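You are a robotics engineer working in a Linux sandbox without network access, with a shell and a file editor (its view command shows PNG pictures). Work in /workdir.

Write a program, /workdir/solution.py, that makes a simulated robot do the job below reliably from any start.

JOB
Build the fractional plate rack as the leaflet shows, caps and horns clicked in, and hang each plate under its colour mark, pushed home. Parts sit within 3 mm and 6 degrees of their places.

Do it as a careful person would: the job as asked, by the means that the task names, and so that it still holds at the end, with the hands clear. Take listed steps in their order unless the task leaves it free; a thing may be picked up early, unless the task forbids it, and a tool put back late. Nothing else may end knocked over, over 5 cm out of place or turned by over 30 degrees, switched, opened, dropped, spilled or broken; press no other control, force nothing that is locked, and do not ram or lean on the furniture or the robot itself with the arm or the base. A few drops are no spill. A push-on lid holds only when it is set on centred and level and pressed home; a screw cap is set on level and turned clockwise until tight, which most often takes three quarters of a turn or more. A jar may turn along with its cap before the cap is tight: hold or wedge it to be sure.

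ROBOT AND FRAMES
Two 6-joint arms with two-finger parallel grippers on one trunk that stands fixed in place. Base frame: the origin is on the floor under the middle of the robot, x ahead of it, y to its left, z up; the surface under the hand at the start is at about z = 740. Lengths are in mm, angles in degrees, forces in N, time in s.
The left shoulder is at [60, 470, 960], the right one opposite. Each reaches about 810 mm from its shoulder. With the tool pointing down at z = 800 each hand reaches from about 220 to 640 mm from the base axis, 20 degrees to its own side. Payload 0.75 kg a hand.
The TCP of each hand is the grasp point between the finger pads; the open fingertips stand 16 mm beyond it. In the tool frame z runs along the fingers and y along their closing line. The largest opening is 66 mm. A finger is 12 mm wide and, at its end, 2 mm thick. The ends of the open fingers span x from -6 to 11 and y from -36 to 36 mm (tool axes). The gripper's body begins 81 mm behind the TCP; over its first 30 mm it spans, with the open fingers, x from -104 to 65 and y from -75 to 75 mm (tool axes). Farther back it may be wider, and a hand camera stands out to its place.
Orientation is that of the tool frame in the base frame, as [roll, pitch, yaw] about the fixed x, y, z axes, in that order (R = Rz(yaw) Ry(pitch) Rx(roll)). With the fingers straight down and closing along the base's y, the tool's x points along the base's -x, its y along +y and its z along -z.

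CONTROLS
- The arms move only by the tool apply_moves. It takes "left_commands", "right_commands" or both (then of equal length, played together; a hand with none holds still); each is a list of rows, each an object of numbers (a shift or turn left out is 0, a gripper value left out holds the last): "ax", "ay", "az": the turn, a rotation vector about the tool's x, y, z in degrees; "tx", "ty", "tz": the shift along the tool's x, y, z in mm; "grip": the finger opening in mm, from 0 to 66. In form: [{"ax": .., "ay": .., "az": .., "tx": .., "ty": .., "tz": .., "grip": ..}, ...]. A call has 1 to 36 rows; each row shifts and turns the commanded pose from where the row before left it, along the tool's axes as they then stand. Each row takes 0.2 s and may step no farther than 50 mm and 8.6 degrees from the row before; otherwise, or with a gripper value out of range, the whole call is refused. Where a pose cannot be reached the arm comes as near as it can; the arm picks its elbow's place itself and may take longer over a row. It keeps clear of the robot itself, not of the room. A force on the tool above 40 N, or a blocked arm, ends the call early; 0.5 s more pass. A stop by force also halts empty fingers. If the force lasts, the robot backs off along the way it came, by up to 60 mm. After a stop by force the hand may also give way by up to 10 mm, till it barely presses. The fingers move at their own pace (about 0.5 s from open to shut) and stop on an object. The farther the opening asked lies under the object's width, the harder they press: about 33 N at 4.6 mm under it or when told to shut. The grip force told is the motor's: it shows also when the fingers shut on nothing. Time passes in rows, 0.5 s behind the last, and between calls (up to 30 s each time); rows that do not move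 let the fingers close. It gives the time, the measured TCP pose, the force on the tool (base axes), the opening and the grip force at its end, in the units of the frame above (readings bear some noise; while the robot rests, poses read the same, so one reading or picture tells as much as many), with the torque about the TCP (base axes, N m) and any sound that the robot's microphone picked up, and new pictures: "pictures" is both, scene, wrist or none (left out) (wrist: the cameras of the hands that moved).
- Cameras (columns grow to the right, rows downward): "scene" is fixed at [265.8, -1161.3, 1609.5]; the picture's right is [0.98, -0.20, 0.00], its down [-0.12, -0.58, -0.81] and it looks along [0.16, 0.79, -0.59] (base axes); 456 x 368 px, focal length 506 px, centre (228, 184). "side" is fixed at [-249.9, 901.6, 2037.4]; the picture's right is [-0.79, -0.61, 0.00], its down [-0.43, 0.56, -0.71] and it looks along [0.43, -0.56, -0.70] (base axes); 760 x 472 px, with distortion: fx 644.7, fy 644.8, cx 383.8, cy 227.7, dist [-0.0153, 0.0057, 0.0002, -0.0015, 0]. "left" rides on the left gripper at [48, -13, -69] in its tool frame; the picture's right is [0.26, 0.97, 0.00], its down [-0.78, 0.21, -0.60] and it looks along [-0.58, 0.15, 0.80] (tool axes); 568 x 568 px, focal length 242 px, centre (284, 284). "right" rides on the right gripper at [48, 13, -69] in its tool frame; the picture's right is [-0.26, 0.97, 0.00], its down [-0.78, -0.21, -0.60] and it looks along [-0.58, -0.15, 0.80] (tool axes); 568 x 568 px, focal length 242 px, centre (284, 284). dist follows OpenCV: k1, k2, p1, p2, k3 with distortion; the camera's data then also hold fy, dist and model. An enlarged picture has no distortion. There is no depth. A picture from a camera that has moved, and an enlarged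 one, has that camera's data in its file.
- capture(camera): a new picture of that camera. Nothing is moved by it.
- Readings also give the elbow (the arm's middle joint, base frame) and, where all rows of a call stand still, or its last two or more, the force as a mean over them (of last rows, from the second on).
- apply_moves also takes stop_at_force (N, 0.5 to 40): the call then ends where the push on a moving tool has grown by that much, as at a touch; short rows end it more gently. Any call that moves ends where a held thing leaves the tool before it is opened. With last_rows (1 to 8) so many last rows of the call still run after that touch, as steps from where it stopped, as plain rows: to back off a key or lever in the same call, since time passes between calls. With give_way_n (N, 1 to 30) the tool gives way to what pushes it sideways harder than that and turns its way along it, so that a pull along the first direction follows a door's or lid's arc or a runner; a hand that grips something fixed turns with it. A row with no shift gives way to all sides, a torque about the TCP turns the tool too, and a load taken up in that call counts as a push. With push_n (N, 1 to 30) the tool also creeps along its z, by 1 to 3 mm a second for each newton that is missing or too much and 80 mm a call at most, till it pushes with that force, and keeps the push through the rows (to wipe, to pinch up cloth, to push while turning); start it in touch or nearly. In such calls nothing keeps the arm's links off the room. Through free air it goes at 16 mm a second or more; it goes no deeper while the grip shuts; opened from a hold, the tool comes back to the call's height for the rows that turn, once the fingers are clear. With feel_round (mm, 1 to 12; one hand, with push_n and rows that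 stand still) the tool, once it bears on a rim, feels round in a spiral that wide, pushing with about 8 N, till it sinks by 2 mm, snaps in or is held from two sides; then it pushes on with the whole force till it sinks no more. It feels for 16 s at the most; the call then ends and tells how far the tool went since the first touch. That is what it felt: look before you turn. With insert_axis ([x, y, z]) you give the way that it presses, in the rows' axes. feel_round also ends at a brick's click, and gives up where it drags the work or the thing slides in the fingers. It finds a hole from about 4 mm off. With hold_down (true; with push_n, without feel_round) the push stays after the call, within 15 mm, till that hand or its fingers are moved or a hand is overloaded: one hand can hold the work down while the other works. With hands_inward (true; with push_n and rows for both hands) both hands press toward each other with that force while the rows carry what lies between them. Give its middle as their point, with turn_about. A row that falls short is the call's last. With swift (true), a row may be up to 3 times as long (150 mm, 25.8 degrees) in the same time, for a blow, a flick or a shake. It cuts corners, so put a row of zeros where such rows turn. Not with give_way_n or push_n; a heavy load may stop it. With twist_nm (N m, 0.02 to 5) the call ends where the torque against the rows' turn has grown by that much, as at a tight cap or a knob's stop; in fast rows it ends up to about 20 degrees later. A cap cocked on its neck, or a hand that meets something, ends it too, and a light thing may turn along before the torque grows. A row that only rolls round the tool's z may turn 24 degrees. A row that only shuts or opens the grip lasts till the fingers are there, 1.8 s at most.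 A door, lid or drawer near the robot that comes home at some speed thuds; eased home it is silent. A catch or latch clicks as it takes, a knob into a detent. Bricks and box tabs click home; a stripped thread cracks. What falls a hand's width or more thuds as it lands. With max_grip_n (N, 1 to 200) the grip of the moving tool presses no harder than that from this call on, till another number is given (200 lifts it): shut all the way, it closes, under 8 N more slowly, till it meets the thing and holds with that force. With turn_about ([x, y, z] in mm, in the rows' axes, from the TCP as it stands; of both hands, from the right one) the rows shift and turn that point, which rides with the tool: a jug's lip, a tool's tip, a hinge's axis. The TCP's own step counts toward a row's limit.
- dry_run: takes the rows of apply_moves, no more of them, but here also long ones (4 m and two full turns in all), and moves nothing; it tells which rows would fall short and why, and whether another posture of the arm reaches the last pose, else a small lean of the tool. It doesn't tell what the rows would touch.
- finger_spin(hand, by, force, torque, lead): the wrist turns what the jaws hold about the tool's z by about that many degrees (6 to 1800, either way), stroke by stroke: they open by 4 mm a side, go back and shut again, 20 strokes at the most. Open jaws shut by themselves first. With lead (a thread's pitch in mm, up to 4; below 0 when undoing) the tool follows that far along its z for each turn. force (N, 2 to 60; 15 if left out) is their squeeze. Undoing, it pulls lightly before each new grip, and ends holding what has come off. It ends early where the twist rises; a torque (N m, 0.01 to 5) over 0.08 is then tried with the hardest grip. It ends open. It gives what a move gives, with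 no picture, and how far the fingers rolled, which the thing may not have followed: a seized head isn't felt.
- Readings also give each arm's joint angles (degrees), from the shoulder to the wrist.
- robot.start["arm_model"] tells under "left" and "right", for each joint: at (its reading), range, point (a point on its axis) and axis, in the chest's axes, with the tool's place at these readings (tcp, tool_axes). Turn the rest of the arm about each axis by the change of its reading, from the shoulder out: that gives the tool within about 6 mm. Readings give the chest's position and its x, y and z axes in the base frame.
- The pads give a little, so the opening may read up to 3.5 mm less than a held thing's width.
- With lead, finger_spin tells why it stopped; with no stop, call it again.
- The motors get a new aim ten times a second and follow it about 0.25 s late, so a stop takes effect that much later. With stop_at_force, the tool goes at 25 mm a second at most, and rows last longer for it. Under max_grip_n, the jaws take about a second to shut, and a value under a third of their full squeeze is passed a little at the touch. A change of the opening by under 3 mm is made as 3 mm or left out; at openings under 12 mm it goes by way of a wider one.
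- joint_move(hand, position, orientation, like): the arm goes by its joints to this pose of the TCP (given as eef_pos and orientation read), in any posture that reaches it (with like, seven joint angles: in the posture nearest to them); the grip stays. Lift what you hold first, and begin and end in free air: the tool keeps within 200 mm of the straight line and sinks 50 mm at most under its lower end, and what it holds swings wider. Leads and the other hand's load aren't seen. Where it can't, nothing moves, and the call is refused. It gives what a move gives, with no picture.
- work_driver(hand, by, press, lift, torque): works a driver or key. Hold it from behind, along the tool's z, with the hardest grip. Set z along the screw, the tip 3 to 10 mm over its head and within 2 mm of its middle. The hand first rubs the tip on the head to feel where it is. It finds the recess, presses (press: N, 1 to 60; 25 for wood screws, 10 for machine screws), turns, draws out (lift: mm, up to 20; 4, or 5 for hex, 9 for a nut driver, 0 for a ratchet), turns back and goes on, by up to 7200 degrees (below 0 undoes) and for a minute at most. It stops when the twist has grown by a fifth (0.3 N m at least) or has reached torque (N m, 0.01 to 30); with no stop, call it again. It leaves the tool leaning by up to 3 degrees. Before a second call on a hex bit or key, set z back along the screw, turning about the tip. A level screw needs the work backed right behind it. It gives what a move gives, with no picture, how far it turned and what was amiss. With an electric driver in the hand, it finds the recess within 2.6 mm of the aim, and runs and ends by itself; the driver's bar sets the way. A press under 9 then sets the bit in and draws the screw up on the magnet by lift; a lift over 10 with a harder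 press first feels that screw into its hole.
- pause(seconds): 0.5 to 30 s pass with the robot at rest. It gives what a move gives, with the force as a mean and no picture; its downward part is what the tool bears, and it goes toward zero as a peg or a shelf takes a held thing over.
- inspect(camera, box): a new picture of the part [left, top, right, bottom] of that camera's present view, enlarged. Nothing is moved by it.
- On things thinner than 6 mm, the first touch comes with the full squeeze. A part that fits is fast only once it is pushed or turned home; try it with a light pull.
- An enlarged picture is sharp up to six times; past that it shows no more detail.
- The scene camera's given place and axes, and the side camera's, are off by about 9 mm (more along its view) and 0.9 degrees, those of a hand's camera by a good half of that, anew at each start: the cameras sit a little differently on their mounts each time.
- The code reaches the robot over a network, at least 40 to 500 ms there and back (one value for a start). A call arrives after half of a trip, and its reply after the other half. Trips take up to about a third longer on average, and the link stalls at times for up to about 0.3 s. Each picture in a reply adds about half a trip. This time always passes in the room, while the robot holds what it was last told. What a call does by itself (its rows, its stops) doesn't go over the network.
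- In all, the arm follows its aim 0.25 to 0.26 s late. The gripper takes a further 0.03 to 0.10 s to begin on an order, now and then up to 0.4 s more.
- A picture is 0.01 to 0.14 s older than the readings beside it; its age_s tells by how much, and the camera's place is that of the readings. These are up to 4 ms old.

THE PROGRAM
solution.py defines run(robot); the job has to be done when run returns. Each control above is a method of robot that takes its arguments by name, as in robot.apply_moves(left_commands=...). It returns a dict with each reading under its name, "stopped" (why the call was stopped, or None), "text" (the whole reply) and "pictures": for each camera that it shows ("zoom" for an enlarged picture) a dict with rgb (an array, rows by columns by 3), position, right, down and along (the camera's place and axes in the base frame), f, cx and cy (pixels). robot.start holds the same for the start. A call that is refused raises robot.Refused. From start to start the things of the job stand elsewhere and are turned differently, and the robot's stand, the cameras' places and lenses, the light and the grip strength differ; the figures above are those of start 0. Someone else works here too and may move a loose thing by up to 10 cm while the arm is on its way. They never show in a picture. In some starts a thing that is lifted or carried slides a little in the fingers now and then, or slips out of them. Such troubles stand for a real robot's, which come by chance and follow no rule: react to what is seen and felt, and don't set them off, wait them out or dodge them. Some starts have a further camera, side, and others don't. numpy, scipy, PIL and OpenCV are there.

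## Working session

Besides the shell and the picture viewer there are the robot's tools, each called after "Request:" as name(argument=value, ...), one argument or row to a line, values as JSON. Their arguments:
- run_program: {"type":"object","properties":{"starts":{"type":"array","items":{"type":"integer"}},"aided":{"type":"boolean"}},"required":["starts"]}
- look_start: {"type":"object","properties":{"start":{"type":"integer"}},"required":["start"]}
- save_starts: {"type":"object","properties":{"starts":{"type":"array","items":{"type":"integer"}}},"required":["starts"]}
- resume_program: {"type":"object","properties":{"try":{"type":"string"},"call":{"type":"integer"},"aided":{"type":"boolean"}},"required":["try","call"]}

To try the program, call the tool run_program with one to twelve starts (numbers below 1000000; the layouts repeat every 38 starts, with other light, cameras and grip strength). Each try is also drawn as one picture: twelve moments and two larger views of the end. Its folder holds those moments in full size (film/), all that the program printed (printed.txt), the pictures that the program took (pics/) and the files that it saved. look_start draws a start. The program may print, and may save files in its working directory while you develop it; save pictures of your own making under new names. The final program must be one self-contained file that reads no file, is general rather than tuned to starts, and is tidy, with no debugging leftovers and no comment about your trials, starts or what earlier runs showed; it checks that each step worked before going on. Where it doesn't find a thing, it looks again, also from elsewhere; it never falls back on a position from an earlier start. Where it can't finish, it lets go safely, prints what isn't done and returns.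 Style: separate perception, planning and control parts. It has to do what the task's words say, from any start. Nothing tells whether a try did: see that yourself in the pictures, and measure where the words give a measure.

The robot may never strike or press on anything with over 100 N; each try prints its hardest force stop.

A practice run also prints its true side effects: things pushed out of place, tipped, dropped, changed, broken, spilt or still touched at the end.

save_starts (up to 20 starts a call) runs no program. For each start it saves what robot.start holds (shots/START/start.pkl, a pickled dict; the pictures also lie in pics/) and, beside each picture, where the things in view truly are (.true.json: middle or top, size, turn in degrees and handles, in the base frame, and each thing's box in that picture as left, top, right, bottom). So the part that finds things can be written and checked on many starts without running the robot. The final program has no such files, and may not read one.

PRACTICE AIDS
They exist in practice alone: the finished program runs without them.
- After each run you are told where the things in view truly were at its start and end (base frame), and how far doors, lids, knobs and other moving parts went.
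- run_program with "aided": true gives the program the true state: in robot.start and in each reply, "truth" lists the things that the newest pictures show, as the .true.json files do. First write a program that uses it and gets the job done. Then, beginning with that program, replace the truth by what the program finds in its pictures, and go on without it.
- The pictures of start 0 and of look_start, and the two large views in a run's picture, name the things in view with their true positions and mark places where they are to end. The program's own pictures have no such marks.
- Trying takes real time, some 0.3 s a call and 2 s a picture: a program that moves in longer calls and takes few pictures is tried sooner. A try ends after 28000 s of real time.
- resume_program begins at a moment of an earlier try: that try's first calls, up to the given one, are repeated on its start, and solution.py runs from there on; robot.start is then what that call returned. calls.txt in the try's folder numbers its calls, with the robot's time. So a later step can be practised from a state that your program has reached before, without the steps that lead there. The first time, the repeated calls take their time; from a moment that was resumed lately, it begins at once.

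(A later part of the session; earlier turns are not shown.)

```bash
cd /workdir && cat parts/60_planning.py
```

```text
# ======================================================================================
# Planning: grasps, presses, lookouts and routes that are within reach and touch nothing else
# ======================================================================================

APPROACH_PLAY, RELEASE_PLAY, STANDOFF = 18.0, 8.0, 40.0
ROUND = ('horn', *RINGS)

Grasp = namedtuple('Grasp', 'tool width depth cost')
Place = namedtuple('Place', 'pose way_in play', defaults=[RELEASE_PLAY])
Transfer = namedtuple('Transfer', 'cost arm grasp tools')
NO_TRANSFER = Transfer(np.inf, None, None, None)


def place_of(part):
    return Place(part.pose, -part.way_out, APPROACH_PLAY)


def pointing(tip, along, across):
    """The tool's pose with its fingertips at a point, given its z and roughly its y."""
    along = unit(along)
    across = unit(across - (across @ along) * along)
    axes = np.c_[np.cross(across, along), across, along]
    return pose(tip - axes @ TIP, axes)


def backed(tool, distance):
    return shifted(tool, -distance * tool[:3, 2])


def leaning(*turns):
    """Straight down, turned by some degrees about each of some axes in turn."""
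    along = -EZ
    for axis, degrees in turns:
        along = rot(axis * degrees * DEG) @ along
    return along


def grasps_of(kind):
    """The pinches that hold a part, as poses of the tool in the part's frame."""
    if kind == 'panel':
        return [Grasp(pointing([0, y, PANEL_HEIGHT - 20], leaning((EY, skew), (EX, lean)), s * EX), 12, 30,
                      (skew / 8) ** 2)
                for y in (-30, -15, 0, 15, 30) for lean in range(-50, 51, 10) for skew in (0, -5, -10) for s in SIDES]
    if kind == 'cap':
        return [Grasp(pointing([0, 0, z], leaning((np.cross(across, EZ), skew), (across, lean)), s * across), width, 12,
                      cost + (lean / 40) ** 2 + (skew / 8) ** 2)
                for across, z, width, cost in ((EX, -4, 30.2, 0), (EY, -1, 21, 3))
                for lean in range(-50, 51, 10) for skew in (-10, 0, 10) for s in SIDES]
    if kind == 'horn':
        return [Grasp(pointing([x, 0, 0] + 4 * leaning((EY, -lean)), leaning((EY, -lean)), s * EY), 2 * HORN_RADIUS, 32,
                      ((70 - lean) / 30) ** 2) for x in (-8, 0) for lean in range(0, 71, 10) for s in SIDES]
    radius, thickness, _ = RINGS[kind]
    tip = BORE + 1.5 + 0.2 * (radius - BORE)
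    return [Grasp(pointing(tip * EZ, leaning((EX, lean)), EX), thickness, radius - tip + 4, (lean / 50) ** 2)
            for lean in (-40, -20, 0, 20, 40)]


def turns_of(kind):
    """The turns that leave a part looking the same."""
    flips = [np.eye(3)] if kind in ('panel', 'horn') else [np.eye(3), rot(np.pi * EZ)]
    spins = range(0, 360, 10) if kind in ROUND else [0]
    return [pose(rotation=flip @ rot(spin * DEG * EX)) for flip in flips for spin in spins]


GRASPS = {kind: grasps_of(kind) for kind in SOLIDS}
TURNS = {kind: turns_of(kind) for kind in SOLIDS}
SKINS = {kind: np.vstack([solid.skin(10) for solid in solids]) for kind, solids in SOLIDS.items()}
FINGER_SKIN = np.vstack([finger_solids(FINGER, 0, False)[1].skin(5), finger_solids(CARRIAGE, 0, False)[1].skin(10)])
BODY_SKIN = np.vstack([solid.skin(12) for solid in HAND_BODY])
CAMERA_SKIN = block([-11, -11, -22], [11, 11, 1], GRIPPER_GREY).skin(8)


def most_alike(kind, goal, near):
    """Of the poses that look like the goal, the one that is turned least from another."""
    goal = max((goal @ turn for turn in TURNS[kind]), key=lambda alike: np.trace(alike[:3, :3].T @ near[:3, :3]))
    return goal @ pose(rotation=rot(EX * rotvec(inverse(goal) @ near)[0])) if kind in ROUND else goal


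def hand_cloud(arm, opening, load=None):
    """Points on the hand, and on a load given as (kind, hold), with the room that each should have."""
    finger = FINGER_SKIN + EY * opening / 2
    points = np.vstack([finger, finger * [1, -1, 1], BODY_SKIN, apply(arm.mount, CAMERA_SKIN)])
    margins = np.clip(2.5 + 0.1 * (TIP[2] - points[:, 2]), 0, 8)
    if load:
        skin = apply(load[1], SKINS[load[0]])
        points, margins = np.r_[points, skin], np.r_[margins, np.full(len(skin), 4.0)]
    return points, margins


class Obstacles:
    """The table and some bodies."""

    def __init__(self, bodies):
        self.solids = [(inverse(body.pose), solid) for body in bodies for solid in body.solids]
        corners = [apply(body.pose, solid.corners) for body in bodies for solid in body.solids]
        self.low, self.high = np.array([c.min(0) for c in corners]), np.array([c.max(0) for c in corners])

    def room(self, tool, cloud, scale=1.0):
        """The least share of its margin that any point of a cloud keeps; 1 if all keep all of it."""
        points, margins = apply(tool, cloud[0]), scale * cloud[1]
        share = min(((points[:, 2] - TABLE_Z) / margins).min(), 1.0)
        low, high = points - margins[:, None], points + margins[:, None]
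        for k in np.nonzero(((self.low < high.max(0)) & (self.high > low.min(0))).all(1))[0]:
            near = ((self.low[k] < high) & (self.high[k] > low)).all(1)
            if near.any():
                frame, solid = self.solids[k]
                share = min(share, (-solid.depth(apply(frame, points[near])) / margins[near]).min())
        return share

    def crowding(self, tools, cloud):
        """The cost of the tightest of some poses of a cloud."""
        share = 1.0
        for tool in tools:
            share = min(share, self.room(tool, cloud))
            if share < 0.3:
                return np.inf
        return 12 * (1 - share) ** 2


def strain(arm, *tools):
    """The cost of the worst of some poses of the tool; infinite beyond reach or near a joint's limit."""
    worst = 0.0
    for tool in tools:
        q = arm.calibration.joints(tool) if tool[2, 2] < 0.2 else None
        if q is None:
            return np.inf
        wrist = tool[:3, 3] - WRIST_TO_TCP * tool[:3, 2]
        if np.hypot(*(wrist - SHOULDERS[arm.side])[:2]) < 170 or (wrist[0] < 210 and wrist[2] < 1190 - 1.4 * wrist[0]):
            return np.inf
        waist, shoulder, elbow, roll, pitch, spin = q / DEG
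        if not (abs(waist) < 100 and -90 < shoulder < 67 and 26 < elbow < 155 and abs(roll) < 140
                and 14 < pitch < 110 and abs(spin) < 160):
            return np.inf
        worst = max(worst, (max(65 - elbow, 0) / 20) ** 2 + (max(35 - pitch, 0) / 12) ** 2
                    + (roll / 90) ** 2 + (spin / 130) ** 4)
    return worst


def arm_spheres(arm, q, bare):
    """Spheres that hold an arm, and unless it is taken `bare`, its fingers and its load."""
    tool, elbow = arm.calibration.tool(q), elbow_of(arm.side, q)
    wrist = tool[:3, 3] - WRIST_TO_TCP * tool[:3, 2]
    spheres = [(*point, 45) for point in (*np.linspace(SHOULDERS[arm.side], elbow, 5), *np.linspace(elbow, wrist, 6))]
    spheres += [(*apply(tool, point), radius) for point, radius in (
        ((0, 0, -145), 50), ((-75, 0, -108), 40), ((50, 0, -80), 30), ((0, 0, -55), 38),
        *(((0, y, -92), 35) for y in (-45, 0, 45)))]
    if not bare:
        spheres += [(*apply(tool, point), 40) for point in ((0, 0, -5), (0, -35, -55), (0, 35, -55))]
        if arm.held:
            spheres += [(*point, 15) for point in apply(tool @ arm.hold, SKINS[arm.held.kind][::8])]
    return np.array(spheres)


def arms_gap(arm, postures, other, q, bare=False):
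    """The least distance between one arm in any of some postures and the other arm."""
    mine, theirs = np.vstack([arm_spheres(arm, posture, bare) for posture in postures]), arm_spheres(other, q, bare)
    return (np.linalg.norm(mine[:, None, :3] - theirs[:, :3], axis=2) - mine[:, 3:] - theirs[:, 3]).min()


def closeness(arm, tools, other, q):
    """The cost of how near an arm comes, in some poses of its tool, to another that works at the same spot."""
    gap = arms_gap(arm, [arm.calibration.joints(tool) for tool in tools], other, q, bare=True)
    return np.inf if gap < 20 else (max(60 - gap, 0) / 25) ** 2


def cheapest(options, extra_cost, limit=np.inf):
    """The (cost, option) that is cheapest once a further cost, dearer to work out, is added."""
    best = (np.inf, None)
    for cost, option in sorted(options, key=lambda pair: pair[0]):
        if cost >= min(best[0], limit):
            break
        best = min(best, (cost + extra_cost(option), option), key=lambda pair: pair[0])
    return best


class Planner:
    ARMS_GAP = 35.0

    def __init__(self, scene, arms):
        self.scene, self.arms = scene, arms

    def transfer(self, part, places, holds=None, beside=None):
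        """The best of some (arm, grasp) holds for a part at each of some Places, with the tool's poses there.

        `beside` is the other arm with its posture, if that holds the part at the first place.
        """
        holds = holds or product(self.arms.values(), GRASPS[part.kind])
        rest = self.scene.bodies(part)
        others = Obstacles(rest)
        giver = [beside[0].hand.at(beside[0].calibration.tool(beside[1]))] if beside else []
        around = [Obstacles(rest + [part.at(place.pose)] + giver * (place is places[0])) for place in places]

        def options(arm, grasp, place):
            for turn in TURNS[part.kind]:
                tool = place.pose @ turn @ grasp.tool
                cost = strain(arm, tool, shifted(tool, -place.way_in), backed(tool, grasp.depth + STANDOFF))
                lever = apply(place.pose, part.solids[0].centre) - apply(tool, TIP)
                pivoting = np.cross(lever, WEIGHTS[part.kind] * EZ) @ tool[:3, 1]
                outward = max(tool[1, 2] * np.sign(SHOULDERS[arm.side][1]), 0)
                yield cost + (pivoting / 70) ** 2 + (outward / 0.3) ** 2, tool

        def crowding(arm, grasp, place, obstacles, tool):
            backs = [backed(tool, back) for back in (0, grasp.depth, grasp.depth + STANDOFF)]
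            ways_in = [shifted(tool, -share * place.way_in) for share in (0.5, 1)]
            return (obstacles.crowding(backs, hand_cloud(arm, min(grasp.width + place.play, 66)))
                    + others.crowding(ways_in, hand_cloud(arm, grasp.width))
                    + (closeness(arm, backs, *beside) if beside and place is places[0] else 0))

        ways = []
        for arm, grasp in holds:
            choices = [list(options(arm, grasp, place)) for place in places]
            ways.append((grasp.cost + sum(min(cost for cost, _ in each) for each in choices), arm, grasp, choices))
        best = NO_TRANSFER
        for bound, arm, grasp, choices in sorted(ways, key=lambda way: way[0]):
            if bound >= best.cost:
                break
            cost, tools = grasp.cost, []
            for place, each, obstacles in zip(places, choices, around):
                extra, tool = cheapest(each, partial(crowding, arm, grasp, place, obstacles), best.cost - cost)
                cost, tools = cost + extra, tools + [tool]
                if cost >= best.cost:
                    break
            else:
                best = Transfer(cost, arm, grasp, tools)
        return best

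    def placing(self, arm, place):
        """How an arm can bring its load to a Place, as it lies in the hand or else as it was meant to lie there."""
        plan = self.transfer(arm.held, [place], [(arm, arm.grasp._replace(tool=inverse(arm.hold)))])
        return plan if plan.arm else self.transfer(arm.held, [place], [(arm, arm.grasp)])

    def handover(self, giver, taker, place):
        """A posture in which one arm can offer its load, and how the other takes it from there to a Place."""
        part, toward = giver.held, np.sign(SHOULDERS[taker.side][1])
        holds = [(taker, grasp) for grasp in GRASPS[part.kind]]
        offers = []
        for lean, spin in product((25, 55), range(0, 360, 45)):
            along = leaning((EX, toward * lean), (EZ, -toward * 25))
            tool = pointing([370, -toward * 30, TABLE_Z + 200], along, rot(along * spin * DEG) @ EX)
            offers.append((strain(giver, tool), tool))

        def taking(tool):
            meeting = Place(tool @ giver.hold, np.zeros(3), APPROACH_PLAY)
            return self.transfer(part, [meeting, place], holds, (giver, giver.calibration.joints(tool)))

        tool = cheapest(offers, lambda tool: taking(tool).cost)[1]
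        return (None, NO_TRANSFER) if tool is None else (giver.calibration.joints(tool), taking(tool))

    def stopover(self, arm, place):
        """A Place on the table where an arm can put its load, so that it can be taken anew to another Place."""
        part = arm.held
        spots = [(x / 100 + abs(y) / 50, on_table(x, y, 0) @ rest) for x in (300, 340) for y in (-60, 0, 60)
                 for rest in resting_poses(part.kind)]

        def cost(where):
            return (self.placing(arm, Place(where, -LIFTS[part.kind] * EZ)).cost if fits(where) else np.inf)

        def fits(where):
            return Obstacles(self.scene.bodies(part)).room(shifted(where, 25 * EZ), (SKINS[part.kind], 20 + 0 * SKINS[part.kind][:, 0])) == 1

        options = [(first + cost(where), where) for first, where in spots]
        where = cheapest(options, lambda where: self.transfer(part, [place_of(Part(part.kind, where)), place]).cost)[1]
        return None if where is None else Place(where, -LIFTS[part.kind] * EZ)

    def press(self, body, spots, way_in, straightness, busy=None):
        """The arm and the tool's pose to press with shut fingertips on the best of some (cost, point) spots.

        A `busy` arm stays where it is.
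        """
        direction, arms = unit(way_in), [arm for arm in self.arms.values() if arm is not busy]
        obstacles, pressed = Obstacles(self.scene.bodies(body) + ([busy.hand] if busy else [])), Obstacles([body])
        options = []
        for lean, roll, spin in product(range(0, 81, 10), range(-60, 61, 15), range(0, 360, 45)):
            along = leaning((EY, -lean), (EX, roll))
            off_line = np.arccos(np.clip(along @ direction, -1, 1)) / DEG
            if off_line < 62:
                shape = pointing(np.zeros(3), along, rot(along * spin * DEG) @ np.cross(along, EX + 1e-3 * EZ))
                shape = shifted(shape, -(apply(shape, FINGER[:4]) @ direction).max() * direction)
                for (cost, point), arm in product(spots, arms):
                    tool = shifted(shape, point)
                    cost += strain(arm, tool, shifted(tool, -way_in)) + (off_line / straightness) ** 2
                    options.append((cost, (arm, tool)))

        def crowding(option):
            arm, tool = option
            tools, cloud = [shifted(tool, -share * way_in) for share in (0.05, 0.5, 1)], hand_cloud(arm, 0)
            cost = closeness(arm, tools, busy, busy.q) if busy else 0
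            return cost if cost == np.inf else (cost + obstacles.crowding(tools, cloud)
                                                + pressed.crowding([shifted(tool, -3 * direction)], cloud))

        return cheapest(options, crowding)

    def lookout(self, arm, points, busy, postures, distances):
        """The joint angles from which an arm's camera sees some points past the busy arm in its postures."""
        middle, obstacles = points.mean(0), Obstacles(self.scene.bodies())
        cloud, sideways = hand_cloud(arm, 66), np.sign(SHOULDERS[arm.side][1])
        gaze = unit(arm.eye[:3, 2] + EZ)
        tools = []
        for far, turn, rise, roll in product(distances, (0, 20, 40, 60), (15, 30, 45), (-90, -45, 0, 45, 90)):
            away = rot(-sideways * turn * DEG * EZ) @ rot(rise * DEG * EY) @ -EX
            upright = pointing(np.zeros(3), -away, np.cross(-away, -EZ))[:3, :3]
            axes = rot(roll * DEG * away) @ upright @ rot(np.cross(gaze, EZ))
            tools.append((0.5, pose(middle + far * away - axes @ arm.eye[:3, 3], axes)))

        def cost(tool):
            away = (tool @ arm.eye)[:3, 3] - middle
            far = np.linalg.norm(away)
            return (strain(arm, tool) + (max(far - distances[0], 0) / 110) ** 2 + (max(distances[0] - far, 0) / 40) ** 2
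                    + (np.arccos(-away[0] / far) / (55 * DEG)) ** 4)

        def hindrance(tool):
            q, camera = arm.calibration.joints(tool), tool @ arm.eye
            local = apply(inverse(camera), points)
            if (abs(local[:, :2]) > local[:, 2:]).any() or arms_gap(busy, postures, arm, q) < self.ARMS_GAP + 15:
                return np.inf
            if min(arms_gap(busy, postures[:1], arm, way) for way in sampled([arm.q, q], 15 * DEG)) < self.ARMS_GAP:
                return np.inf
            hands = [Body('hand', hand_solids(66), tool), busy.hand.at(busy.calibration.tool(postures[-1]))]
            sight = points - camera[:3, 3]
            hidden = cast(hands, camera[:3, 3], unit(sight))[0] < np.linalg.norm(sight, axis=1)
            return 8 * hidden.mean() + (np.inf if obstacles.room(tool, cloud, 4) < 1 else 0)

        tool = cheapest([(move + cost(tool), tool) for move, tool in [(0, arm.tool), *tools]], hindrance)[1]
        return None if tool is None else arm.calibration.joints(tool)

    def route(self, arm, goal, opening, busy=None):
        """The corners of a free joint path to a posture: straight there, or by way of a raised arm."""
        obstacles = Obstacles(self.scene.bodies(arm.held) + ([busy.hand] if busy else []))
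        cloud = hand_cloud(arm, opening, arm.held and (arm.held.kind, arm.hold))
        ends = np.array([apply(arm.calibration.tool(q), TIP) for q in (arm.q, goal)])

        def room(corners):
            share = min(arms_gap(arm, sampled(corners), busy, busy.q, bare=True) / 25, 1.0) if busy else 1.0
            for tool in map(arm.calibration.tool, sampled(corners)):
                from_ends = np.linalg.norm(ends - apply(tool, TIP), axis=1).min()
                share = min(share, obstacles.room(tool, cloud, np.clip(0.3 + from_ends / 20, 0, 3.5)))
                if share < 0:
                    break
            return share

        def lifts(q):
            tool = arm.calibration.tool(q)
            inward = unit((SHOULDERS[arm.side] - tool[:3, 3]) * [1, 1, 0])
            tools = [(height, shifted(tool, height * (EZ + share * inward)))
                     for height, share in ((40, 0.4), (90, 0.4), (100, 0), (170, 0.3))]
            return [(0, q)] + [(height, arm.calibration.joints(tool)) for height, tool in tools
                               if strain(arm, tool) < np.inf] + [(200, q - 20 * DEG * np.eye(6)[1])]

        best = (0.0, None)
        for (_, first), (_, last) in sorted(product(lifts(arm.q), lifts(goal)), key=lambda ends: ends[0][0] + ends[1][0]):
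            corners = [arm.q, first, last, goal]
            best = max(best, (room(corners), corners), key=lambda pair: pair[0])
            if best[0] == 1:
                break
        if best[0] < 0.4:
            raise Trouble(f'there is no free way for the {arm.side} arm')
        return best[1]
```

```bash
cd /workdir && cat parts/20_models.py parts/40_arm.py
```

```text
# ======================================================================================
# Models of the kit and of the gripper
#
# The kit's frame lies on the table under the middle of the panel's seat: x points away from
# the robot, y along the panel, z up.  Every part has its own x along that x when it is built in.
# ======================================================================================

TABLE_Z = 740.0
TABLE_COLOUR = (165, 140, 100)
GREY, BLACK, STEEL = (72, 72, 72), (28, 28, 30), (125, 125, 125)
PLYWOOD, RED, PAPER, GRIPPER_GREY = (185, 165, 110), (170, 45, 45), (205, 205, 200), (50, 52, 56)

BASE_TOP, POST_TOP, POST_Y = 12.0, 112.5, 167.0
PANEL_HALF, PANEL_HEIGHT, PANEL_FACE = 170.0, 100.0, -6.0
HOLE_HEIGHT, HOLE_PITCH = 57.0, 112.6
HORN_RADIUS, HORN_LENGTH, PEG_LENGTH = 23.5, 52.2, 11.6
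CAP_HEIGHT, CAP_TOP = 15.0, 4.0
BORE = 26.2
RINGS = {'bumper': (35.0, 8.0, (45, 45, 50)), 'orange': (44.0, 4.0, (190, 90, 35)),
         'teal': (48.0, 6.0, (40, 115, 120)), 'white': (52.0, 10.0, (195, 195, 195))}
MARKS = {'orange': HOLE_PITCH, 'teal': 0.0, 'white': -HOLE_PITCH}
SIDES = (-1, 1)


def panel_solids():
    solids = [block([PANEL_FACE, -PANEL_HALF, 0], [-PANEL_FACE, PANEL_HALF, PANEL_HEIGHT], PLYWOOD)]
    for colour, y in MARKS.items():
        solids.append(block([PANEL_FACE - 0.1, y - 30, PANEL_HEIGHT - 7.2], [PANEL_FACE, y + 30, PANEL_HEIGHT],
                            RINGS[colour][2]))
        solids.append(Turned([(PANEL_FACE - 0.01, 0), (PANEL_FACE - 0.01, 9.5), (PANEL_FACE, 0)], [],
                             PLYWOOD, (y, HOLE_HEIGHT)))
    return solids


def cap_solids():
    """The origin is at the middle of the cap's underside, which comes to lie on the post."""
    return [block([-15.1, -10.5, 0], [15.1, 10.5, CAP_TOP], RED, 1.0)] + [
        block([s * 12.5, -10.5, CAP_TOP - CAP_HEIGHT], [s * 15.1, 10.5, 0], RED, 0.6) for s in SIDES]


def horn_solids():
    """The origin is at the middle of the horn's body; the peg points along x."""
    nose, back, tip = -HORN_LENGTH / 2, HORN_LENGTH / 2, HORN_LENGTH / 2 + PEG_LENGTH
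    profile = [(nose, 0), (nose, 20.8), (nose + 4.5, HORN_RADIUS), (back, HORN_RADIUS), (back, 8.9),
               (tip - 2.1, 8.9), (tip, 6.8), (tip, 0)]
    cores = [(nose, nose + 4.5, 0, 20.8), (nose + 4.5, back, 0, HORN_RADIUS), (back, tip - 2.1, 0, 8.9)]
    return [Turned(profile, cores, BLACK)]


def ring_solids(radius, thickness, colour):
    half = thickness / 2
    return [Turned([(-half, BORE), (-half, radius), (half, radius), (half, BORE)],
                   [(-half, half, BORE, radius)], colour)]


SOLIDS = {'panel': panel_solids(), 'cap': cap_solids(), 'horn': horn_solids(),
          **{kind: ring_solids(*size) for kind, size in RINGS.items()}}
LIFTS = {'panel': 45.0, 'cap': 45.0, 'horn': 60.0, 'bumper': 80.0, 'orange': 112.0, 'teal': 112.0, 'white': 112.0}
WEIGHTS = {'panel': 2.5, 'cap': 0.1, 'horn': 1.0, 'bumper': 0.2, 'orange': 1.2, 'teal': 2.4, 'white': 4.9}


class Part(Body):
    """A loose part.

    `firm`: it is held in its place, so cameras can take their bearings from it.
    `built`: it is in its seat on the rack.  `way_out`: the straight move that frees it.
    """

    def __init__(self, kind, where, firm=False):
        super().__init__(kind, SOLIDS[kind], where)
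        self.firm, self.built, self.way_out = firm, False, LIFTS[kind] * EZ


def base_solids():
    solids = [block([-85, -190, 0], [35, 190, BASE_TOP], GREY, 1.5)]
    flange = ((11.5, BASE_TOP), (11.5, POST_TOP), (8.3, POST_TOP), (6.5, POST_TOP - 8), (6.5, BASE_TOP))
    for end in SIDES:
        solids.append(block([-11.5, end * 171, BASE_TOP], [11.5, end * 176, POST_TOP], GREY, 0.7))
        solids += [Hull([(s * x, end * y, z) for y in (158, 171) for x, z in flange], GREY, 0.5) for s in SIDES]
    return solids


def packed_kit(frame):
    """The fixtures, and the parts that come packed in them, for a kit whose frame is given."""
    def part(kind, *position):
        return Part(kind, frame @ pose(position), firm=kind != 'panel')

    fixtures = [Body('base', base_solids(), frame)]
    parts = [part('panel', 105, 0, 6)] + [part('horn', 85.1, -240.9 - 80 * k, 27.5) for k in range(3)]
    clips = [block([105 + s * 6.7, y - 10, 0], [105 + s * 10, y + 10, 22], GREY, traced=False)
             for s in SIDES for y in (-110, 110)]
    fixtures.append(Body('holder', clips, frame))
    fixtures.append(Body('cradle', [block([60.1, -432.7, 0], [110.5, -208.3, 1.3], STEEL, 0.5)], frame))
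    for y, kinds in ((262.9, ('orange', 'teal', 'orange', 'white', 'teal')),
                     (382.9, ('teal', 'orange', 'white', 'orange', 'teal')), (-392.3, ('bumper',) * 3)):
        solids = [block([-91, y - 36.5, 0], [36 * len(kinds) - 95, y + 36.5, 3.3], STEEL, 0.5)]
        for slot, kind in enumerate(kinds):
            x, (radius, thickness, _) = 36 * slot - 75, RINGS[kind]
            parts.append(part(kind, x, y, radius + 3.9))
            solids += [block([x + s * (thickness / 2 + 0.7), y - 31.3, 3.3],
                             [x + s * (thickness / 2 + 3.7), y + 31.3, 28.5], STEEL, 0.5) for s in SIDES]
        fixtures.append(Body('stand', solids, frame))
    keep_out = Hull([(x + depth, y, z) for x, z in ((215, 50), (340, 270)) for depth in (0, 60) for y in (-280, 380)],
                    PAPER, traced=False)
    fixtures.append(Body('leaflet', [keep_out], frame))
    return fixtures, parts


class Scene:
    """What is known to stand on the table."""

    def __init__(self, frame):
        self.fixtures, self.parts = packed_kit(frame)
        self.base = self.fixtures[0]

    def rack(self):
        return [self.base] + [part for part in self.parts if part.built]

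    def bodies(self, *left_out):
        return [body for body in self.fixtures + self.parts if body not in left_out]

    def landmarks(self):
        return self.fixtures + [part for part in self.parts if part.firm]


TIP = np.array([3.7, 0.0, 16.0])
FINGER = ((-1.07, -0.34, 15.8), (8.43, 0, 16.5), (-1.07, 1.0, 15.8), (8.43, 1.35, 16.5),
          (-21.3, 5.3, -40), (-21.3, 6, -40), (19.0, 6.2, -40), (19.7, 26.5, -40))
CARRIAGE = [(x, y, z) for x, z in ((-23, -55), (-23, -82), (31, -82), (31, -52), (25, -35), (-15, -35))
            for y in (-1, 24)]
HAND_BODY = [Hull([(x, y, z) for x in (-18, 22) for y in (-75, 75) for z in (-81, -104)]
                  + [(x, y, z) for x in (-34, 36) for y in (-22, 22) for z in (-94, -108)], GRIPPER_GREY, traced=False),
             block([-34, -33, -225], [42, 33, -108], GRIPPER_GREY, traced=False),
             block([-106, -22, -132], [-34, 22, -84], GRIPPER_GREY, traced=False)]


def finger_solids(corners, opening, traced):
    return [Hull([(x, s * (y + opening / 2), z) for x, y, z in corners], GRIPPER_GREY, traced=traced)
            for s in SIDES]


def hand_solids(opening):
    """The gripper in the tool's frame; only the fingers have edges that are looked for."""
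    return finger_solids(FINGER, opening, True) + finger_solids(CARRIAGE, opening, False) + HAND_BODY


# ======================================================================================
# The arms' model: kinematics, the errors of the readings, and the joints' play
# ======================================================================================

SHOULDERS = {'left': np.array([60.0, 470.0, 960.0]), 'right': np.array([60.0, -470.0, 960.0])}
UPPER_ARM, FOREARM, WRIST_TO_TCP, ELBOW_OFFSET = 305.94, 300.0, 200.0, np.arctan2(60, 300)
FLANGE = rot([0, -np.pi / 2, 0]) @ np.diag([-1.0, 1.0, -1.0])


def elbow_of(side, q):
    return SHOULDERS[side] + UPPER_ARM * rot(EZ * q[0]) @ rot(EY * (q[1] + ELBOW_OFFSET)) @ EZ


def forward(side, q):
    """The tool's pose for six joint angles."""
    forearm = rot(EZ * q[0]) @ rot(EY * (q[1] + q[2] - np.pi / 2))
    axes = forearm @ rot(EX * q[3]) @ rot(EY * q[4]) @ rot(EX * q[5]) @ FLANGE
    return pose(elbow_of(side, q) + FOREARM * forearm[:, 0] + WRIST_TO_TCP * axes[:, 2], axes)


def backward(side, tool):
    """The joint angles for a pose of the tool, with the elbow up; None if it is out of reach."""
    wrist = tool[:3, 3] - WRIST_TO_TCP * tool[:3, 2] - SHOULDERS[side]
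    cosine = (wrist @ wrist - UPPER_ARM ** 2 - FOREARM ** 2) / (2 * UPPER_ARM * FOREARM)
    if abs(cosine) > 1:
        return None
    waist, bend = np.arctan2(wrist[1], wrist[0]), np.arccos(cosine)
    rise = (np.arctan2(np.hypot(*wrist[:2]), wrist[2])
            - np.arctan2(FOREARM * np.sin(bend), UPPER_ARM + FOREARM * cosine))
    hand = (rot(EZ * waist) @ rot(EY * (rise + bend - np.pi / 2))).T @ tool[:3, :3] @ FLANGE.T
    return np.array([waist, rise - ELBOW_OFFSET, bend + ELBOW_OFFSET, np.arctan2(hand[1, 0], -hand[2, 0]),
                     np.arccos(np.clip(hand[0, 0], -1, 1)), np.arctan2(hand[0, 1], hand[0, 2])])


def sampled(corners, step=3 * DEG):
    return np.vstack([np.linspace(a, b, int(abs(b - a).max() / step) + 2) for a, b in zip(corners, corners[1:])])


class Calibration:
    """Where the tool truly is for given joint readings, as learnt from what its camera sees."""

    JOINTS, STAND, TOOL, PASSING = (slice(k, k + 6) for k in (0, 6, 12, 18))
    PASSING_SIGMA = sigmas(0.6, 0.15)

    def __init__(self, side):
        self.side = side
        self.errors = Belief(np.zeros(24), np.r_[np.array([1.2, 1.2, 1.2, 3, 3, 3]) * DEG, sigmas(7, 0.6),
                                                 sigmas(1.5, 0.3), self.PASSING_SIGMA])

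    def _frames(self, errors):
        return (motion(errors[self.STAND], SHOULDERS[self.side]),
                motion(errors[self.TOOL] + errors[self.PASSING], np.zeros(3)))

    def tool(self, q, errors=None):
        errors = self.errors.mean if errors is None else errors
        stand, tip = self._frames(errors)
        return stand @ forward(self.side, q + errors[self.JOINTS]) @ tip

    def joints(self, tool):
        stand, tip = self._frames(self.errors.mean)
        q = backward(self.side, inverse(stand) @ tool @ inverse(tip))
        return None if q is None else q - self.errors.mean[self.JOINTS]

    def _slopes(self, q, eye):
        return pose_slopes(lambda errors: self.tool(q, errors) @ eye, self.errors.mean)

    def doubt(self, q, eye):
        """The covariance of the camera's pose."""
        slopes = self._slopes(q, eye)
        return slopes @ self.errors.covariance @ slopes.T

    def learn(self, q, eye, camera, covariance):
        """Takes in the camera's pose and covariance from a fit that had `doubt` as its prior."""
        slopes, before = self._slopes(q, eye), self.doubt(q, eye)
        gain = self.errors.covariance @ slopes.T @ np.linalg.inv(before)
        for _ in range(3):
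            self.errors.mean = self.errors.mean + gain @ difference(camera, self.tool(q) @ eye)
        self.errors.covariance = self.errors.covariance - gain @ (before - covariance) @ gain.T

    def distrust(self):
        self.errors.covariance[self.PASSING, self.PASSING] += np.diag(sigmas(2.5, 0.7) ** 2)

    def travelled(self, turn):
        self.errors.fade(self.PASSING, np.exp(-turn / (25 * DEG)), self.PASSING_SIGMA)


class Drive:
    """Turns wanted joint angles and forces into rows.

    A joint comes to rest at its command plus its sag, less its play in the direction of its last
    move, less what it yields to a load.  Sag, play and any drift of the commanded pose are learnt
    from the readings.  A load is a point in the tool's frame and the force that the tool exerts there.
    """

    SAG, PLAY, AIM = (slice(k, k + 6) for k in (0, 6, 12))
    SAG_SIGMA, JITTER, LEAST_MOVE = np.full(6, 0.35 * DEG), 0.06 * DEG, 0.15 * DEG
    TREMOR, DRIFT = spread(0.55, 0.15), spread(0.3, 0.03)
    STIFFNESS = 1000 * np.array([75.0, 220.0, 250.0, 70.0, 115.0, 60.0])
    LONGEST_ROW, WIDEST_ROW = 48.0, 8.3 * DEG

    def __init__(self, side, q):
        self.side, self.lead, self.weight = side, np.zeros(6), None
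        self.state = Belief(np.r_[np.zeros(6), np.array([0.37, 0.76, 0.5, 0.22, 0.22, 0.37]) * DEG, np.zeros(6)],
                            np.r_[self.SAG_SIGMA, np.array([4, 10, 6, 3, 3, 4]) * 0.01 * DEG, np.zeros(6)])
        self.restart(q, 4.0)

    def _yielded(self, q, load):
        if load is None:
            return np.zeros(6)
        point, force = load
        wrench = np.r_[force, np.cross(forward(self.side, q)[:3, :3] @ point, force)]
        return wrench @ pose_slopes(partial(forward, self.side), q) / self.STIFFNESS

    def _play(self, q):
        """The shoulder's play grows with the reach, and the tool's tremor shakes some of each joint's away."""
        to_joints = np.linalg.inv(pose_slopes(partial(forward, self.side), q))
        reach = UPPER_ARM * np.sin(q[1] + ELBOW_OFFSET) + FOREARM * np.sin(q[1] + q[2])
        play = self.state.mean[self.PLAY] * [1, 0.3 + reach / 640, 1, 1, 1, 1]
        return np.maximum(play - 0.5 * np.sqrt(np.diag(to_joints @ self.TREMOR @ to_joints.T)), 0.02 * DEG)

    def _toward(self, q):
        """The rows that take the commanded pose to where it brings the joints to some angles."""
        command = q + self.lead * self._play(q) - self.state.mean[self.SAG] + self._yielded(q, self.weight)
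        start, way, rows = self.aim, difference(forward(self.side, command), self.aim), []
        count = int(max(np.linalg.norm(way[:3]) / self.LONGEST_ROW, np.linalg.norm(way[3:]) / self.WIDEST_ROW)) + 1
        for k in range(1, count + 1):
            aim = moved(start, way * k / count)
            step, self.aim = inverse(self.aim) @ aim, aim
            rows.append(dict(zip(('tx', 'ty', 'tz', 'ax', 'ay', 'az'), np.r_[step[:3, 3], rotvec(step) / DEG].tolist())))
        return rows

    def moving(self, path):
        """The rows that take the joints along a path that begins where they are."""
        rows = []
        for before, q in zip(path, path[1:]):
            self.lead = np.clip(self.lead + 2 * (q - before) / self.LEAST_MOVE, -1, 1)
            self.state.fade(self.SAG, np.exp(-abs(q - before)[1:5].sum() / (120 * DEG)), self.SAG_SIGMA)
            rows += self._toward(q)
        return rows

    def pressing(self, q, point, force):
        """The fewest rows that have the tool, held up where it is, exert a force."""
        before, after, rows = self.pressed, self._yielded(q, (point, force)), []
        way = difference(forward(self.side, q + after), forward(self.side, q + before))
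        for yielded in np.linspace(before, after, int(np.linalg.norm(way[:3]) / 40) + 2)[1:]:
            self.lead = np.clip(yielded / self.LEAST_MOVE, -1, 1)
            rows += self._toward(q + yielded)
        self.pressed = after
        return rows

    def learn(self, q):
        """Takes in where the joints came to rest with nothing in their way."""
        commanded = backward(self.side, self.aim)
        if commanded is None:
            return
        play, to_joints = self._play(q), np.linalg.inv(pose_slopes(partial(forward, self.side), commanded))
        gap = commanded + self.state.mean[self.SAG] - self._yielded(q, self.weight) - q
        driven = abs(self.lead) == 1
        self.lead = np.where(driven, self.lead, np.clip(gap / play, -1, 1))
        astray = np.linalg.norm(forward(self.side, q + gap - self.lead * play)[:3, 3] - forward(self.side, q)[:3, 3])
        self.state.covariance[self.AIM, self.AIM] += self.DRIFT + (astray > 20) * spread(astray, astray / 10)
        self.state.observe(np.c_[np.eye(6), -np.diag(self.lead), to_joints], self.lead * play - gap,
                           to_joints @ self.TREMOR @ to_joints.T + np.diag(np.where(driven, 1, 5) * self.JITTER) ** 2)
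        self.aim = moved(self.aim, self.state.mean[self.AIM])
        self.state.mean[self.AIM] = 0

    def restart(self, q, doubt):
        """Takes the commanded pose to be the measured one, within some millimetres."""
        self.aim, self.pressed = forward(self.side, q), np.zeros(6)
        self.state.fade(self.AIM, 0.0, sigmas(doubt, doubt / 10))

    def bear(self, weight):
        self.weight = weight
        self.state.covariance[self.SAG, self.SAG] += np.diag((self.SAG_SIGMA / 2) ** 2)
```

```bash
cd /workdir && cat parts/35_sight.py dev/debug.py && cat dev/lg
```

```text
# ======================================================================================
# Perception: taking pictures, and keeping the scene and the cameras' poses up to date
# ======================================================================================

def resting_poses(kind):
    """The ways in which a part can lie on the table, at the table's origin."""
    if kind == 'cap':
        return [pose([0, 0, CAP_HEIGHT - CAP_TOP], rot(yaw * DEG * EZ)) for yaw in range(0, 180, 30)]
    return []


class Sight:
    """The cameras.  Every picture from a hand also improves the calibration of its arm."""

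    def __init__(self, link, arms):
        self.link, self.arms, self.scene = link, arms, None
        self.lenses = {name: Lens(data) for name, data in link.start['pictures'].items()}
        self.fixed = {name: given_camera(data) for name, data in link.start['pictures'].items() if name not in arms}

    def camera(self, name):
        return self.fixed[name] if name in self.fixed else self.arms[name].tool @ self.arms[name].eye

    def _picture(self, name, around):
        """A new picture; enlarged around some points if these are given."""
        if around is None:
            data = self.link.call('capture', camera=name)['pictures'][name]
        else:
            lens = self.lenses[name]
            pixels = np.clip(lens.project(self.camera(name), around), 0, lens.size)
            half = np.clip(np.ptp(pixels, axis=0).max() / 2, lens.size.min() / 12, lens.size.min() / 2)
            middle = np.clip((pixels.min(0) + pixels.max(0)) / 2, half, lens.size - half)
            box = [int(v) for v in (*(middle - half), *(middle + half))]
            data = self.link.call('inspect', camera=name, box=box)['pictures']['zoom']
        if name in self.arms:
            self.arms[name].q = backward(name, given_camera(data) @ inverse(self.arms[name].mount))
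        return Picture(data)

    def _view(self, name, pictures):
        camera, arm = self.camera(name), self.arms.get(name)
        doubt = arm.calibration.doubt(arm.q, arm.eye) if arm else spread([6, 6, 10], 0.7, camera[:3, :3])
        return View(camera, pictures, [arm.hand for arm in self.arms.values()], doubt)

    def _take_bearings(self, name, view, unsure=()):
        """Corrects a camera's pose by the landmarks that it sees; false if they do not fit."""
        landmarks = [body for body in self.scene.landmarks() if body not in unsure]
        fit = Fit([view], landmarks, view.camera[:3, 3], view.doubt, self.scene.bodies(*landmarks))
        if fit.good and name in self.arms:
            self.arms[name].recalibrate(inverse(fit.motion) @ view.camera, fit.covariance)
        elif fit.good:
            self.fixed[name] = inverse(fit.motion) @ view.camera
        return fit.good or fit.support < 40

    def look(self, name, around=None, unsure=()):
        """A new view; no bearings are taken from the bodies whose places are unsure."""
        pictures = [self._picture(name, around)]
        if name in self.arms and not self._take_bearings(name, self._view(name, pictures), unsure):
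            self.arms[name].calibration.distrust()
            self._take_bearings(name, self._view(name, pictures), unsure)
        return self._view(name, pictures)

    def follow_rack(self):
        """Finds out whether the rack has slid on the table, and where to."""
        rack = self.scene.rack()
        views = [self.look(name, unsure=rack) for name in self.arms]
        fit = Fit(views, rack, self.scene.base.position, spread([8, 8, 0.01], [0.01, 0.01, 2.5]),
                  self.scene.bodies(*rack))
        ends = apply(self.scene.base.pose, [[0, s * POST_Y, 0] for s in SIDES])
        if fit.good and abs(apply(fit.motion, ends) - ends).max() > 1.0:
            for body in rack:
                body.pose = fit.motion @ body.pose
        return fit.good

    def find_eye(self, arm):
        """Finds where a hand's camera truly sits, from its own fingers."""
        pictures = [self._picture(arm.side, None), self._picture(arm.side, apply(arm.tool, cube(TIP - 10 * EZ, 40)))]
        fingers = Body('hand', hand_solids(arm.opening), np.eye(4))
        fit = Fit([View(arm.mount, pictures)], [fingers], arm.mount[:3, 3], spread(4, 0.25))
        if fit.good:
            arm.eye = inverse(fit.motion) @ arm.mount
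        return fit.good

    def find_kit(self):
        """Finds the kit anywhere on the table; gives the views that show it, or None."""
        views = {name: self._view(name, [self._picture(name, None)]) for name in self.lenses}
        for guess in kit_guesses(list(views.values())):
            frame, quality = match_kit(list(views.values()), guess)
            if quality > 0.55:
                self.scene = Scene(frame)
                for name, view in views.items():
                    self._take_bearings(name, view)
                return {name: self._view(name, view.pictures) for name, view in views.items()}
        return None

    def fit(self, part, views, prior, centre=None):
        return Fit(views, [part], part.position if centre is None else centre, prior, self.scene.bodies(part))

    def measure(self, part, views, prior, centre=None):
        """Updates a part's pose; false if it is not about where it was thought to be."""
        fit = self.fit(part, views, prior, centre)
        if fit.good:
            part.pose = fit.pose
        return fit.good

    def search(self, kind, views):
        """Looks over the table for a part of a kind that is not in the scene yet, and adds it."""
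        places = np.array([(x, y, TABLE_Z + 10) for x in range(170, 780, 4) for y in range(-720, 520, 4)], np.float32)
        evidence = np.array([scan(view, SOLIDS[kind][0].colour, places, 7, self.scene.bodies(), surround=2.0)
                             for view in views.values()])
        for k in peaks(places, evidence.sum(0), 40, 4):
            name = list(views)[evidence[:, k].argmax()]
            view = self.look(name, cube(places[k], 110))
            guesses = [Part(kind, on_table(*places[k, :2], 0) @ rest) for rest in resting_poses(kind)]
            fit = max((self.fit(guess, [view], spread([8, 8, 0.7], [0.5, 0.5, 15])) for guess in guesses),
                      key=lambda fit: fit.quality)
            if fit.good:
                self.scene.parts.append(Part(kind, fit.pose))
                return self.scene.parts[-1]
        return None

# ---------------- development only ----------------
import pickle, base64, sys, io, time, traceback, types
np.set_printoptions(precision=1, suppress=True, linewidth=250)
class D: calls=0; n=0; t=0; worker=None; truth=[]; robot=None; stop=None; state=None; save=True
_out=open('log.txt','a');_print=print
def print(*a): _print(*a,file=_out,flush=True)
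def log(*a): print(f'[{D.calls} {D.t:.0f}s]',*a)
def dd(x): return np.asarray(x)*[1,1,1,57.3,57.3,57.3]
class Spy:
    class Refused(Exception): pass
    def __init__(s,r): s.r=r;s.start=r.start
    def __getattr__(s,n):
        if n.startswith('__') or n=='r': raise AttributeError(n)
        f=getattr(s.r,n)
        def g(**k):
            rep=f(**k);D.calls+=1;D.t=rep.get('time_s',D.t)
            if rep.get('truth'): D.truth=rep['truth']
            if n=='apply_moves':
                extra=[l for l in rep['text'].split('\n') if not l.startswith(('left_','right_','chest','time_s','right joints','left joints','truth','stops so far'))]
                if extra: log('   TEXT',' | '.join(extra)[:400])
            return rep
        return g
    def __getstate__(s): return {}
def kit(p):
    return inverse(D.worker.scene.fixtures[1].pose)@p
def truth_of(part):
    if not D.truth or D.worker.scene is None: return ''
    y0=min((-120,-70,-20,30),key=lambda y:abs(y-D.worker.scene.fixtures[1].pose[1,3]));c=apply(kit(part.pose),[0,0,50] if part.kind=='panel' else [0,0,-3.5] if part.kind=='cap' else [0,0,0])
    L=[t for t in D.truth if part.kind in t['name']]
    if not L: return ''
    t=min(L,key=lambda t:np.linalg.norm(np.array(t['centre'])-[490,y0,740]-c));return f"err {c-(np.array(t['centre'])-[490,y0,740])} yaw {t.get('yaw')} tilt {t.get('tilt')}"
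def shot(fit,name):
    if not D.save: return
    ims=[]
    for e in fit.edges():
        im=np.ascontiguousarray((255*(e.picture.rgb[:,:,::-1]/255.)**.75).astype(np.uint8))
        for p,k in zip(e.pixels,e.agreement()): cv2.circle(im,(int((p[0]-.5)*16),int((p[1]-.5)*16)),14,(0,255,0) if k>.4 else (0,0,255),-1,cv2.LINE_AA,4)
        if im.shape[0]==im.shape[1]: im=im[::-1,::-1]
        ims.append(cv2.resize(im,(im.shape[1]*568//im.shape[0],568)))
    cv2.imwrite(f'd{D.calls:03d}_{name}.jpg',np.hstack(ims))
def wrap(cls,name,after=None,before=None):
    f=getattr(cls,name)
    def g(s,*a,**k):
        b=before(s,*a,**k) if before else None
        r=f(s,*a,**k)
        if after: after(s,r,b,*a,**k)
        return r
    setattr(cls,name,g)
_fi=Fit.__init__
def _init(s,*a,**k): _fi(s,*a,**k);D.fit=s
Fit.__init__=_init
def a_bear(s,r,b,name,view,*a):
    f=D.fit;log(f'   bear {name} q{f.quality:.2f}/{f.support:.0f} {dd(f.twist)}'+('' if r else ' BAD'))
    if not r: shot(f,'bear')
wrap(Sight,'_take_bearings',a_bear)
def a_meas(s,r,b,part,views,*a,**k):
    f=D.fit;P=kit(f.pose);log(f'   meas {part.kind} q{f.quality:.2f}/{f.support:.0f} d{dd(f.twist)} sd{np.sqrt(np.diag(f.covariance))[:3]} at {P[:3,3]} r{rotvec(P)/DEG}',truth_of(part),'' if r else 'BAD');shot(f,part.kind)
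    if D.save and not r: pickle.dump((part,views,a,k,s.scene),open(f'bad{D.calls:03d}.pkl','wb'))
wrap(Sight,'measure',a_meas)
wrap(Sight,'find_eye',lambda s,r,b,arm:log('eye',arm.side,round(D.fit.quality,2),dd(D.fit.twist)))
wrap(Sight,'find_kit',lambda s,r,b:log('kit',r and (s.scene.base.pose[:3,3],rotvec(s.scene.base.pose)/DEG)))
wrap(Sight,'search',lambda s,r,b,kind,*a,**k:log('search',kind,r and (kit(r.pose)[:3,3],rotvec(kit(r.pose))/DEG,truth_of(r))))
def a_follow(s,r,b,*legs,pace=1,grip=None,touching=False):
    path=legs[-1]
    e=difference(s.tool,s.calibration.tool(path[-1]));log(f'  {s.side[0]} {"touch" if touching else "move"} {np.linalg.norm(s.tool[:3,3]-b):.0f} err {dd(e)} dq{((s.q-path[-1])/DEG*100).round().astype(int)} F{s.force} g{s.opening}')
wrap(Arm,'follow',a_follow,lambda s,*a,**k:s.tool[:3,3])
wrap(Arm,'grip',lambda s,r,b,o:log(f'  {s.side[0]} grip {o} -> {s.opening} {s.reply[s.side+"_grasp_force"]}N'))
_call=Arm._call
def call(s,rows,**k):
    T=s.tool;r=_call(s,rows,**k)
    if D.push is not None: log(f'  {s.side[0]} push {D.push:.0f} moved {dd(difference(s.tool,T))} F{s.force} g{s.opening}');D.push=None
    return r
Arm._call=call;D.push=None
wrap(Drive,'pressing',lambda s,r,b,q,p,f:setattr(D,'push',np.linalg.norm(f)))
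def show_plan(what,t):
    if t.arm: log(f' {what} {t.cost:.1f} {t.arm.side} w{t.grasp.width}',*[f'q{(t.arm.calibration.joints(T)/DEG).round().astype(int)} z{T[:3,2]}' for T in t.tools])
    else: log(what,'none')
wrap(Worker,'grasp',None,lambda s,part,plan:show_plan('grasp '+part.kind,plan))
wrap(Worker,'carry',None,lambda s,plan,place:show_plan('carry',plan))
wrap(Worker,'_touch',None,lambda s,r,w:log(' touch plan',r[0].side,apply(kit(r[1]),TIP),r[1][:3,2],r[1][:3,0],'q',(r[0].calibration.joints(r[1])/DEG).round().astype(int)))
def a_rack(s,r,b):
    P=kit(s.scene.base.pose);log(f' rack q{D.fit.quality:.2f}/{D.fit.support:.0f} d{dd(D.fit.twist)} at',P[:3,3],rotvec(P)/DEG,'' if r else 'BAD');shot(D.fit,'rack')
wrap(Sight,'follow_rack',a_rack)
class Stop(BaseException): pass
def b_do(s,step):
    k=s.steps.index(step);log('=== STEP',k,step.name)
    s.worker.link.start=None
    for a in s.worker.arms.values(): a.reply=None
    pickle.dump((D.calls,k,s),open(f'state{k:02d}.pkl','wb'))
    if D.stop is not None and k>=D.stop: raise Stop
wrap(Job,'do',None,b_do)
_wi=Worker.__init__
def wi(s,r): D.worker=s;_wi(s,r)
Worker.__init__=wi
_mod=types.ModuleType('core');_mod.__dict__.update({k:v for k,v in globals().items() if not k.startswith('__')});sys.modules['core']=_mod
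for _k,_v in list(globals().items()):
    if isinstance(_v,type) and _v.__module__==globals().get('__name__'): _v.__module__='core'
_run=run
def run(robot):
    spy=Spy(robot);Spy.Refused=robot.Refused
    try:
        if D.state is None: return _run(spy)
        import zlib
        D.calls,k,rack=pickle.loads(zlib.decompress(base64.b64decode(D.state)));D.worker=w=rack.worker;w.link.robot=spy
        resume(rack,k)
    except Stop: log('stopped for practice')
    except Exception as e: traceback.print_exc(file=_out);_print('CRASH',repr(e)[:150],D.calls)
    finally: log('cpu',round(time.process_time()))
def resume(rack,k):
    for step in rack.steps[k:]: rack.do(step)
#!/bin/bash
# lg run from_call to_call : compact log
d=$(ls -d /workdir/runs/$(printf %03d $1)_* | head -1); [ -n "$4" ] && d=/workdir/runs/$(printf %03d $1)_start$4
awk -v a=$2 -v b=$3 '{if(match($0,/^\[[0-9]+/)) n=substr($0,2,RLENGTH-1)+0; if(n>=a&&n<=b) print}' $d/log.txt | grep -v 'bear .*\]$' | grep -v 'TEXT stops so far' | sed -E 's/ +/ /g; s/\[ /[/g; s/ \]/]/g; s/ dq\[[^]]*\]//; s/\| stops so far.*//; s/ sd\[[^]]*\]//; s/^\[([0-9]+) [0-9]+s\]/\1/' | cut -c1-230
```

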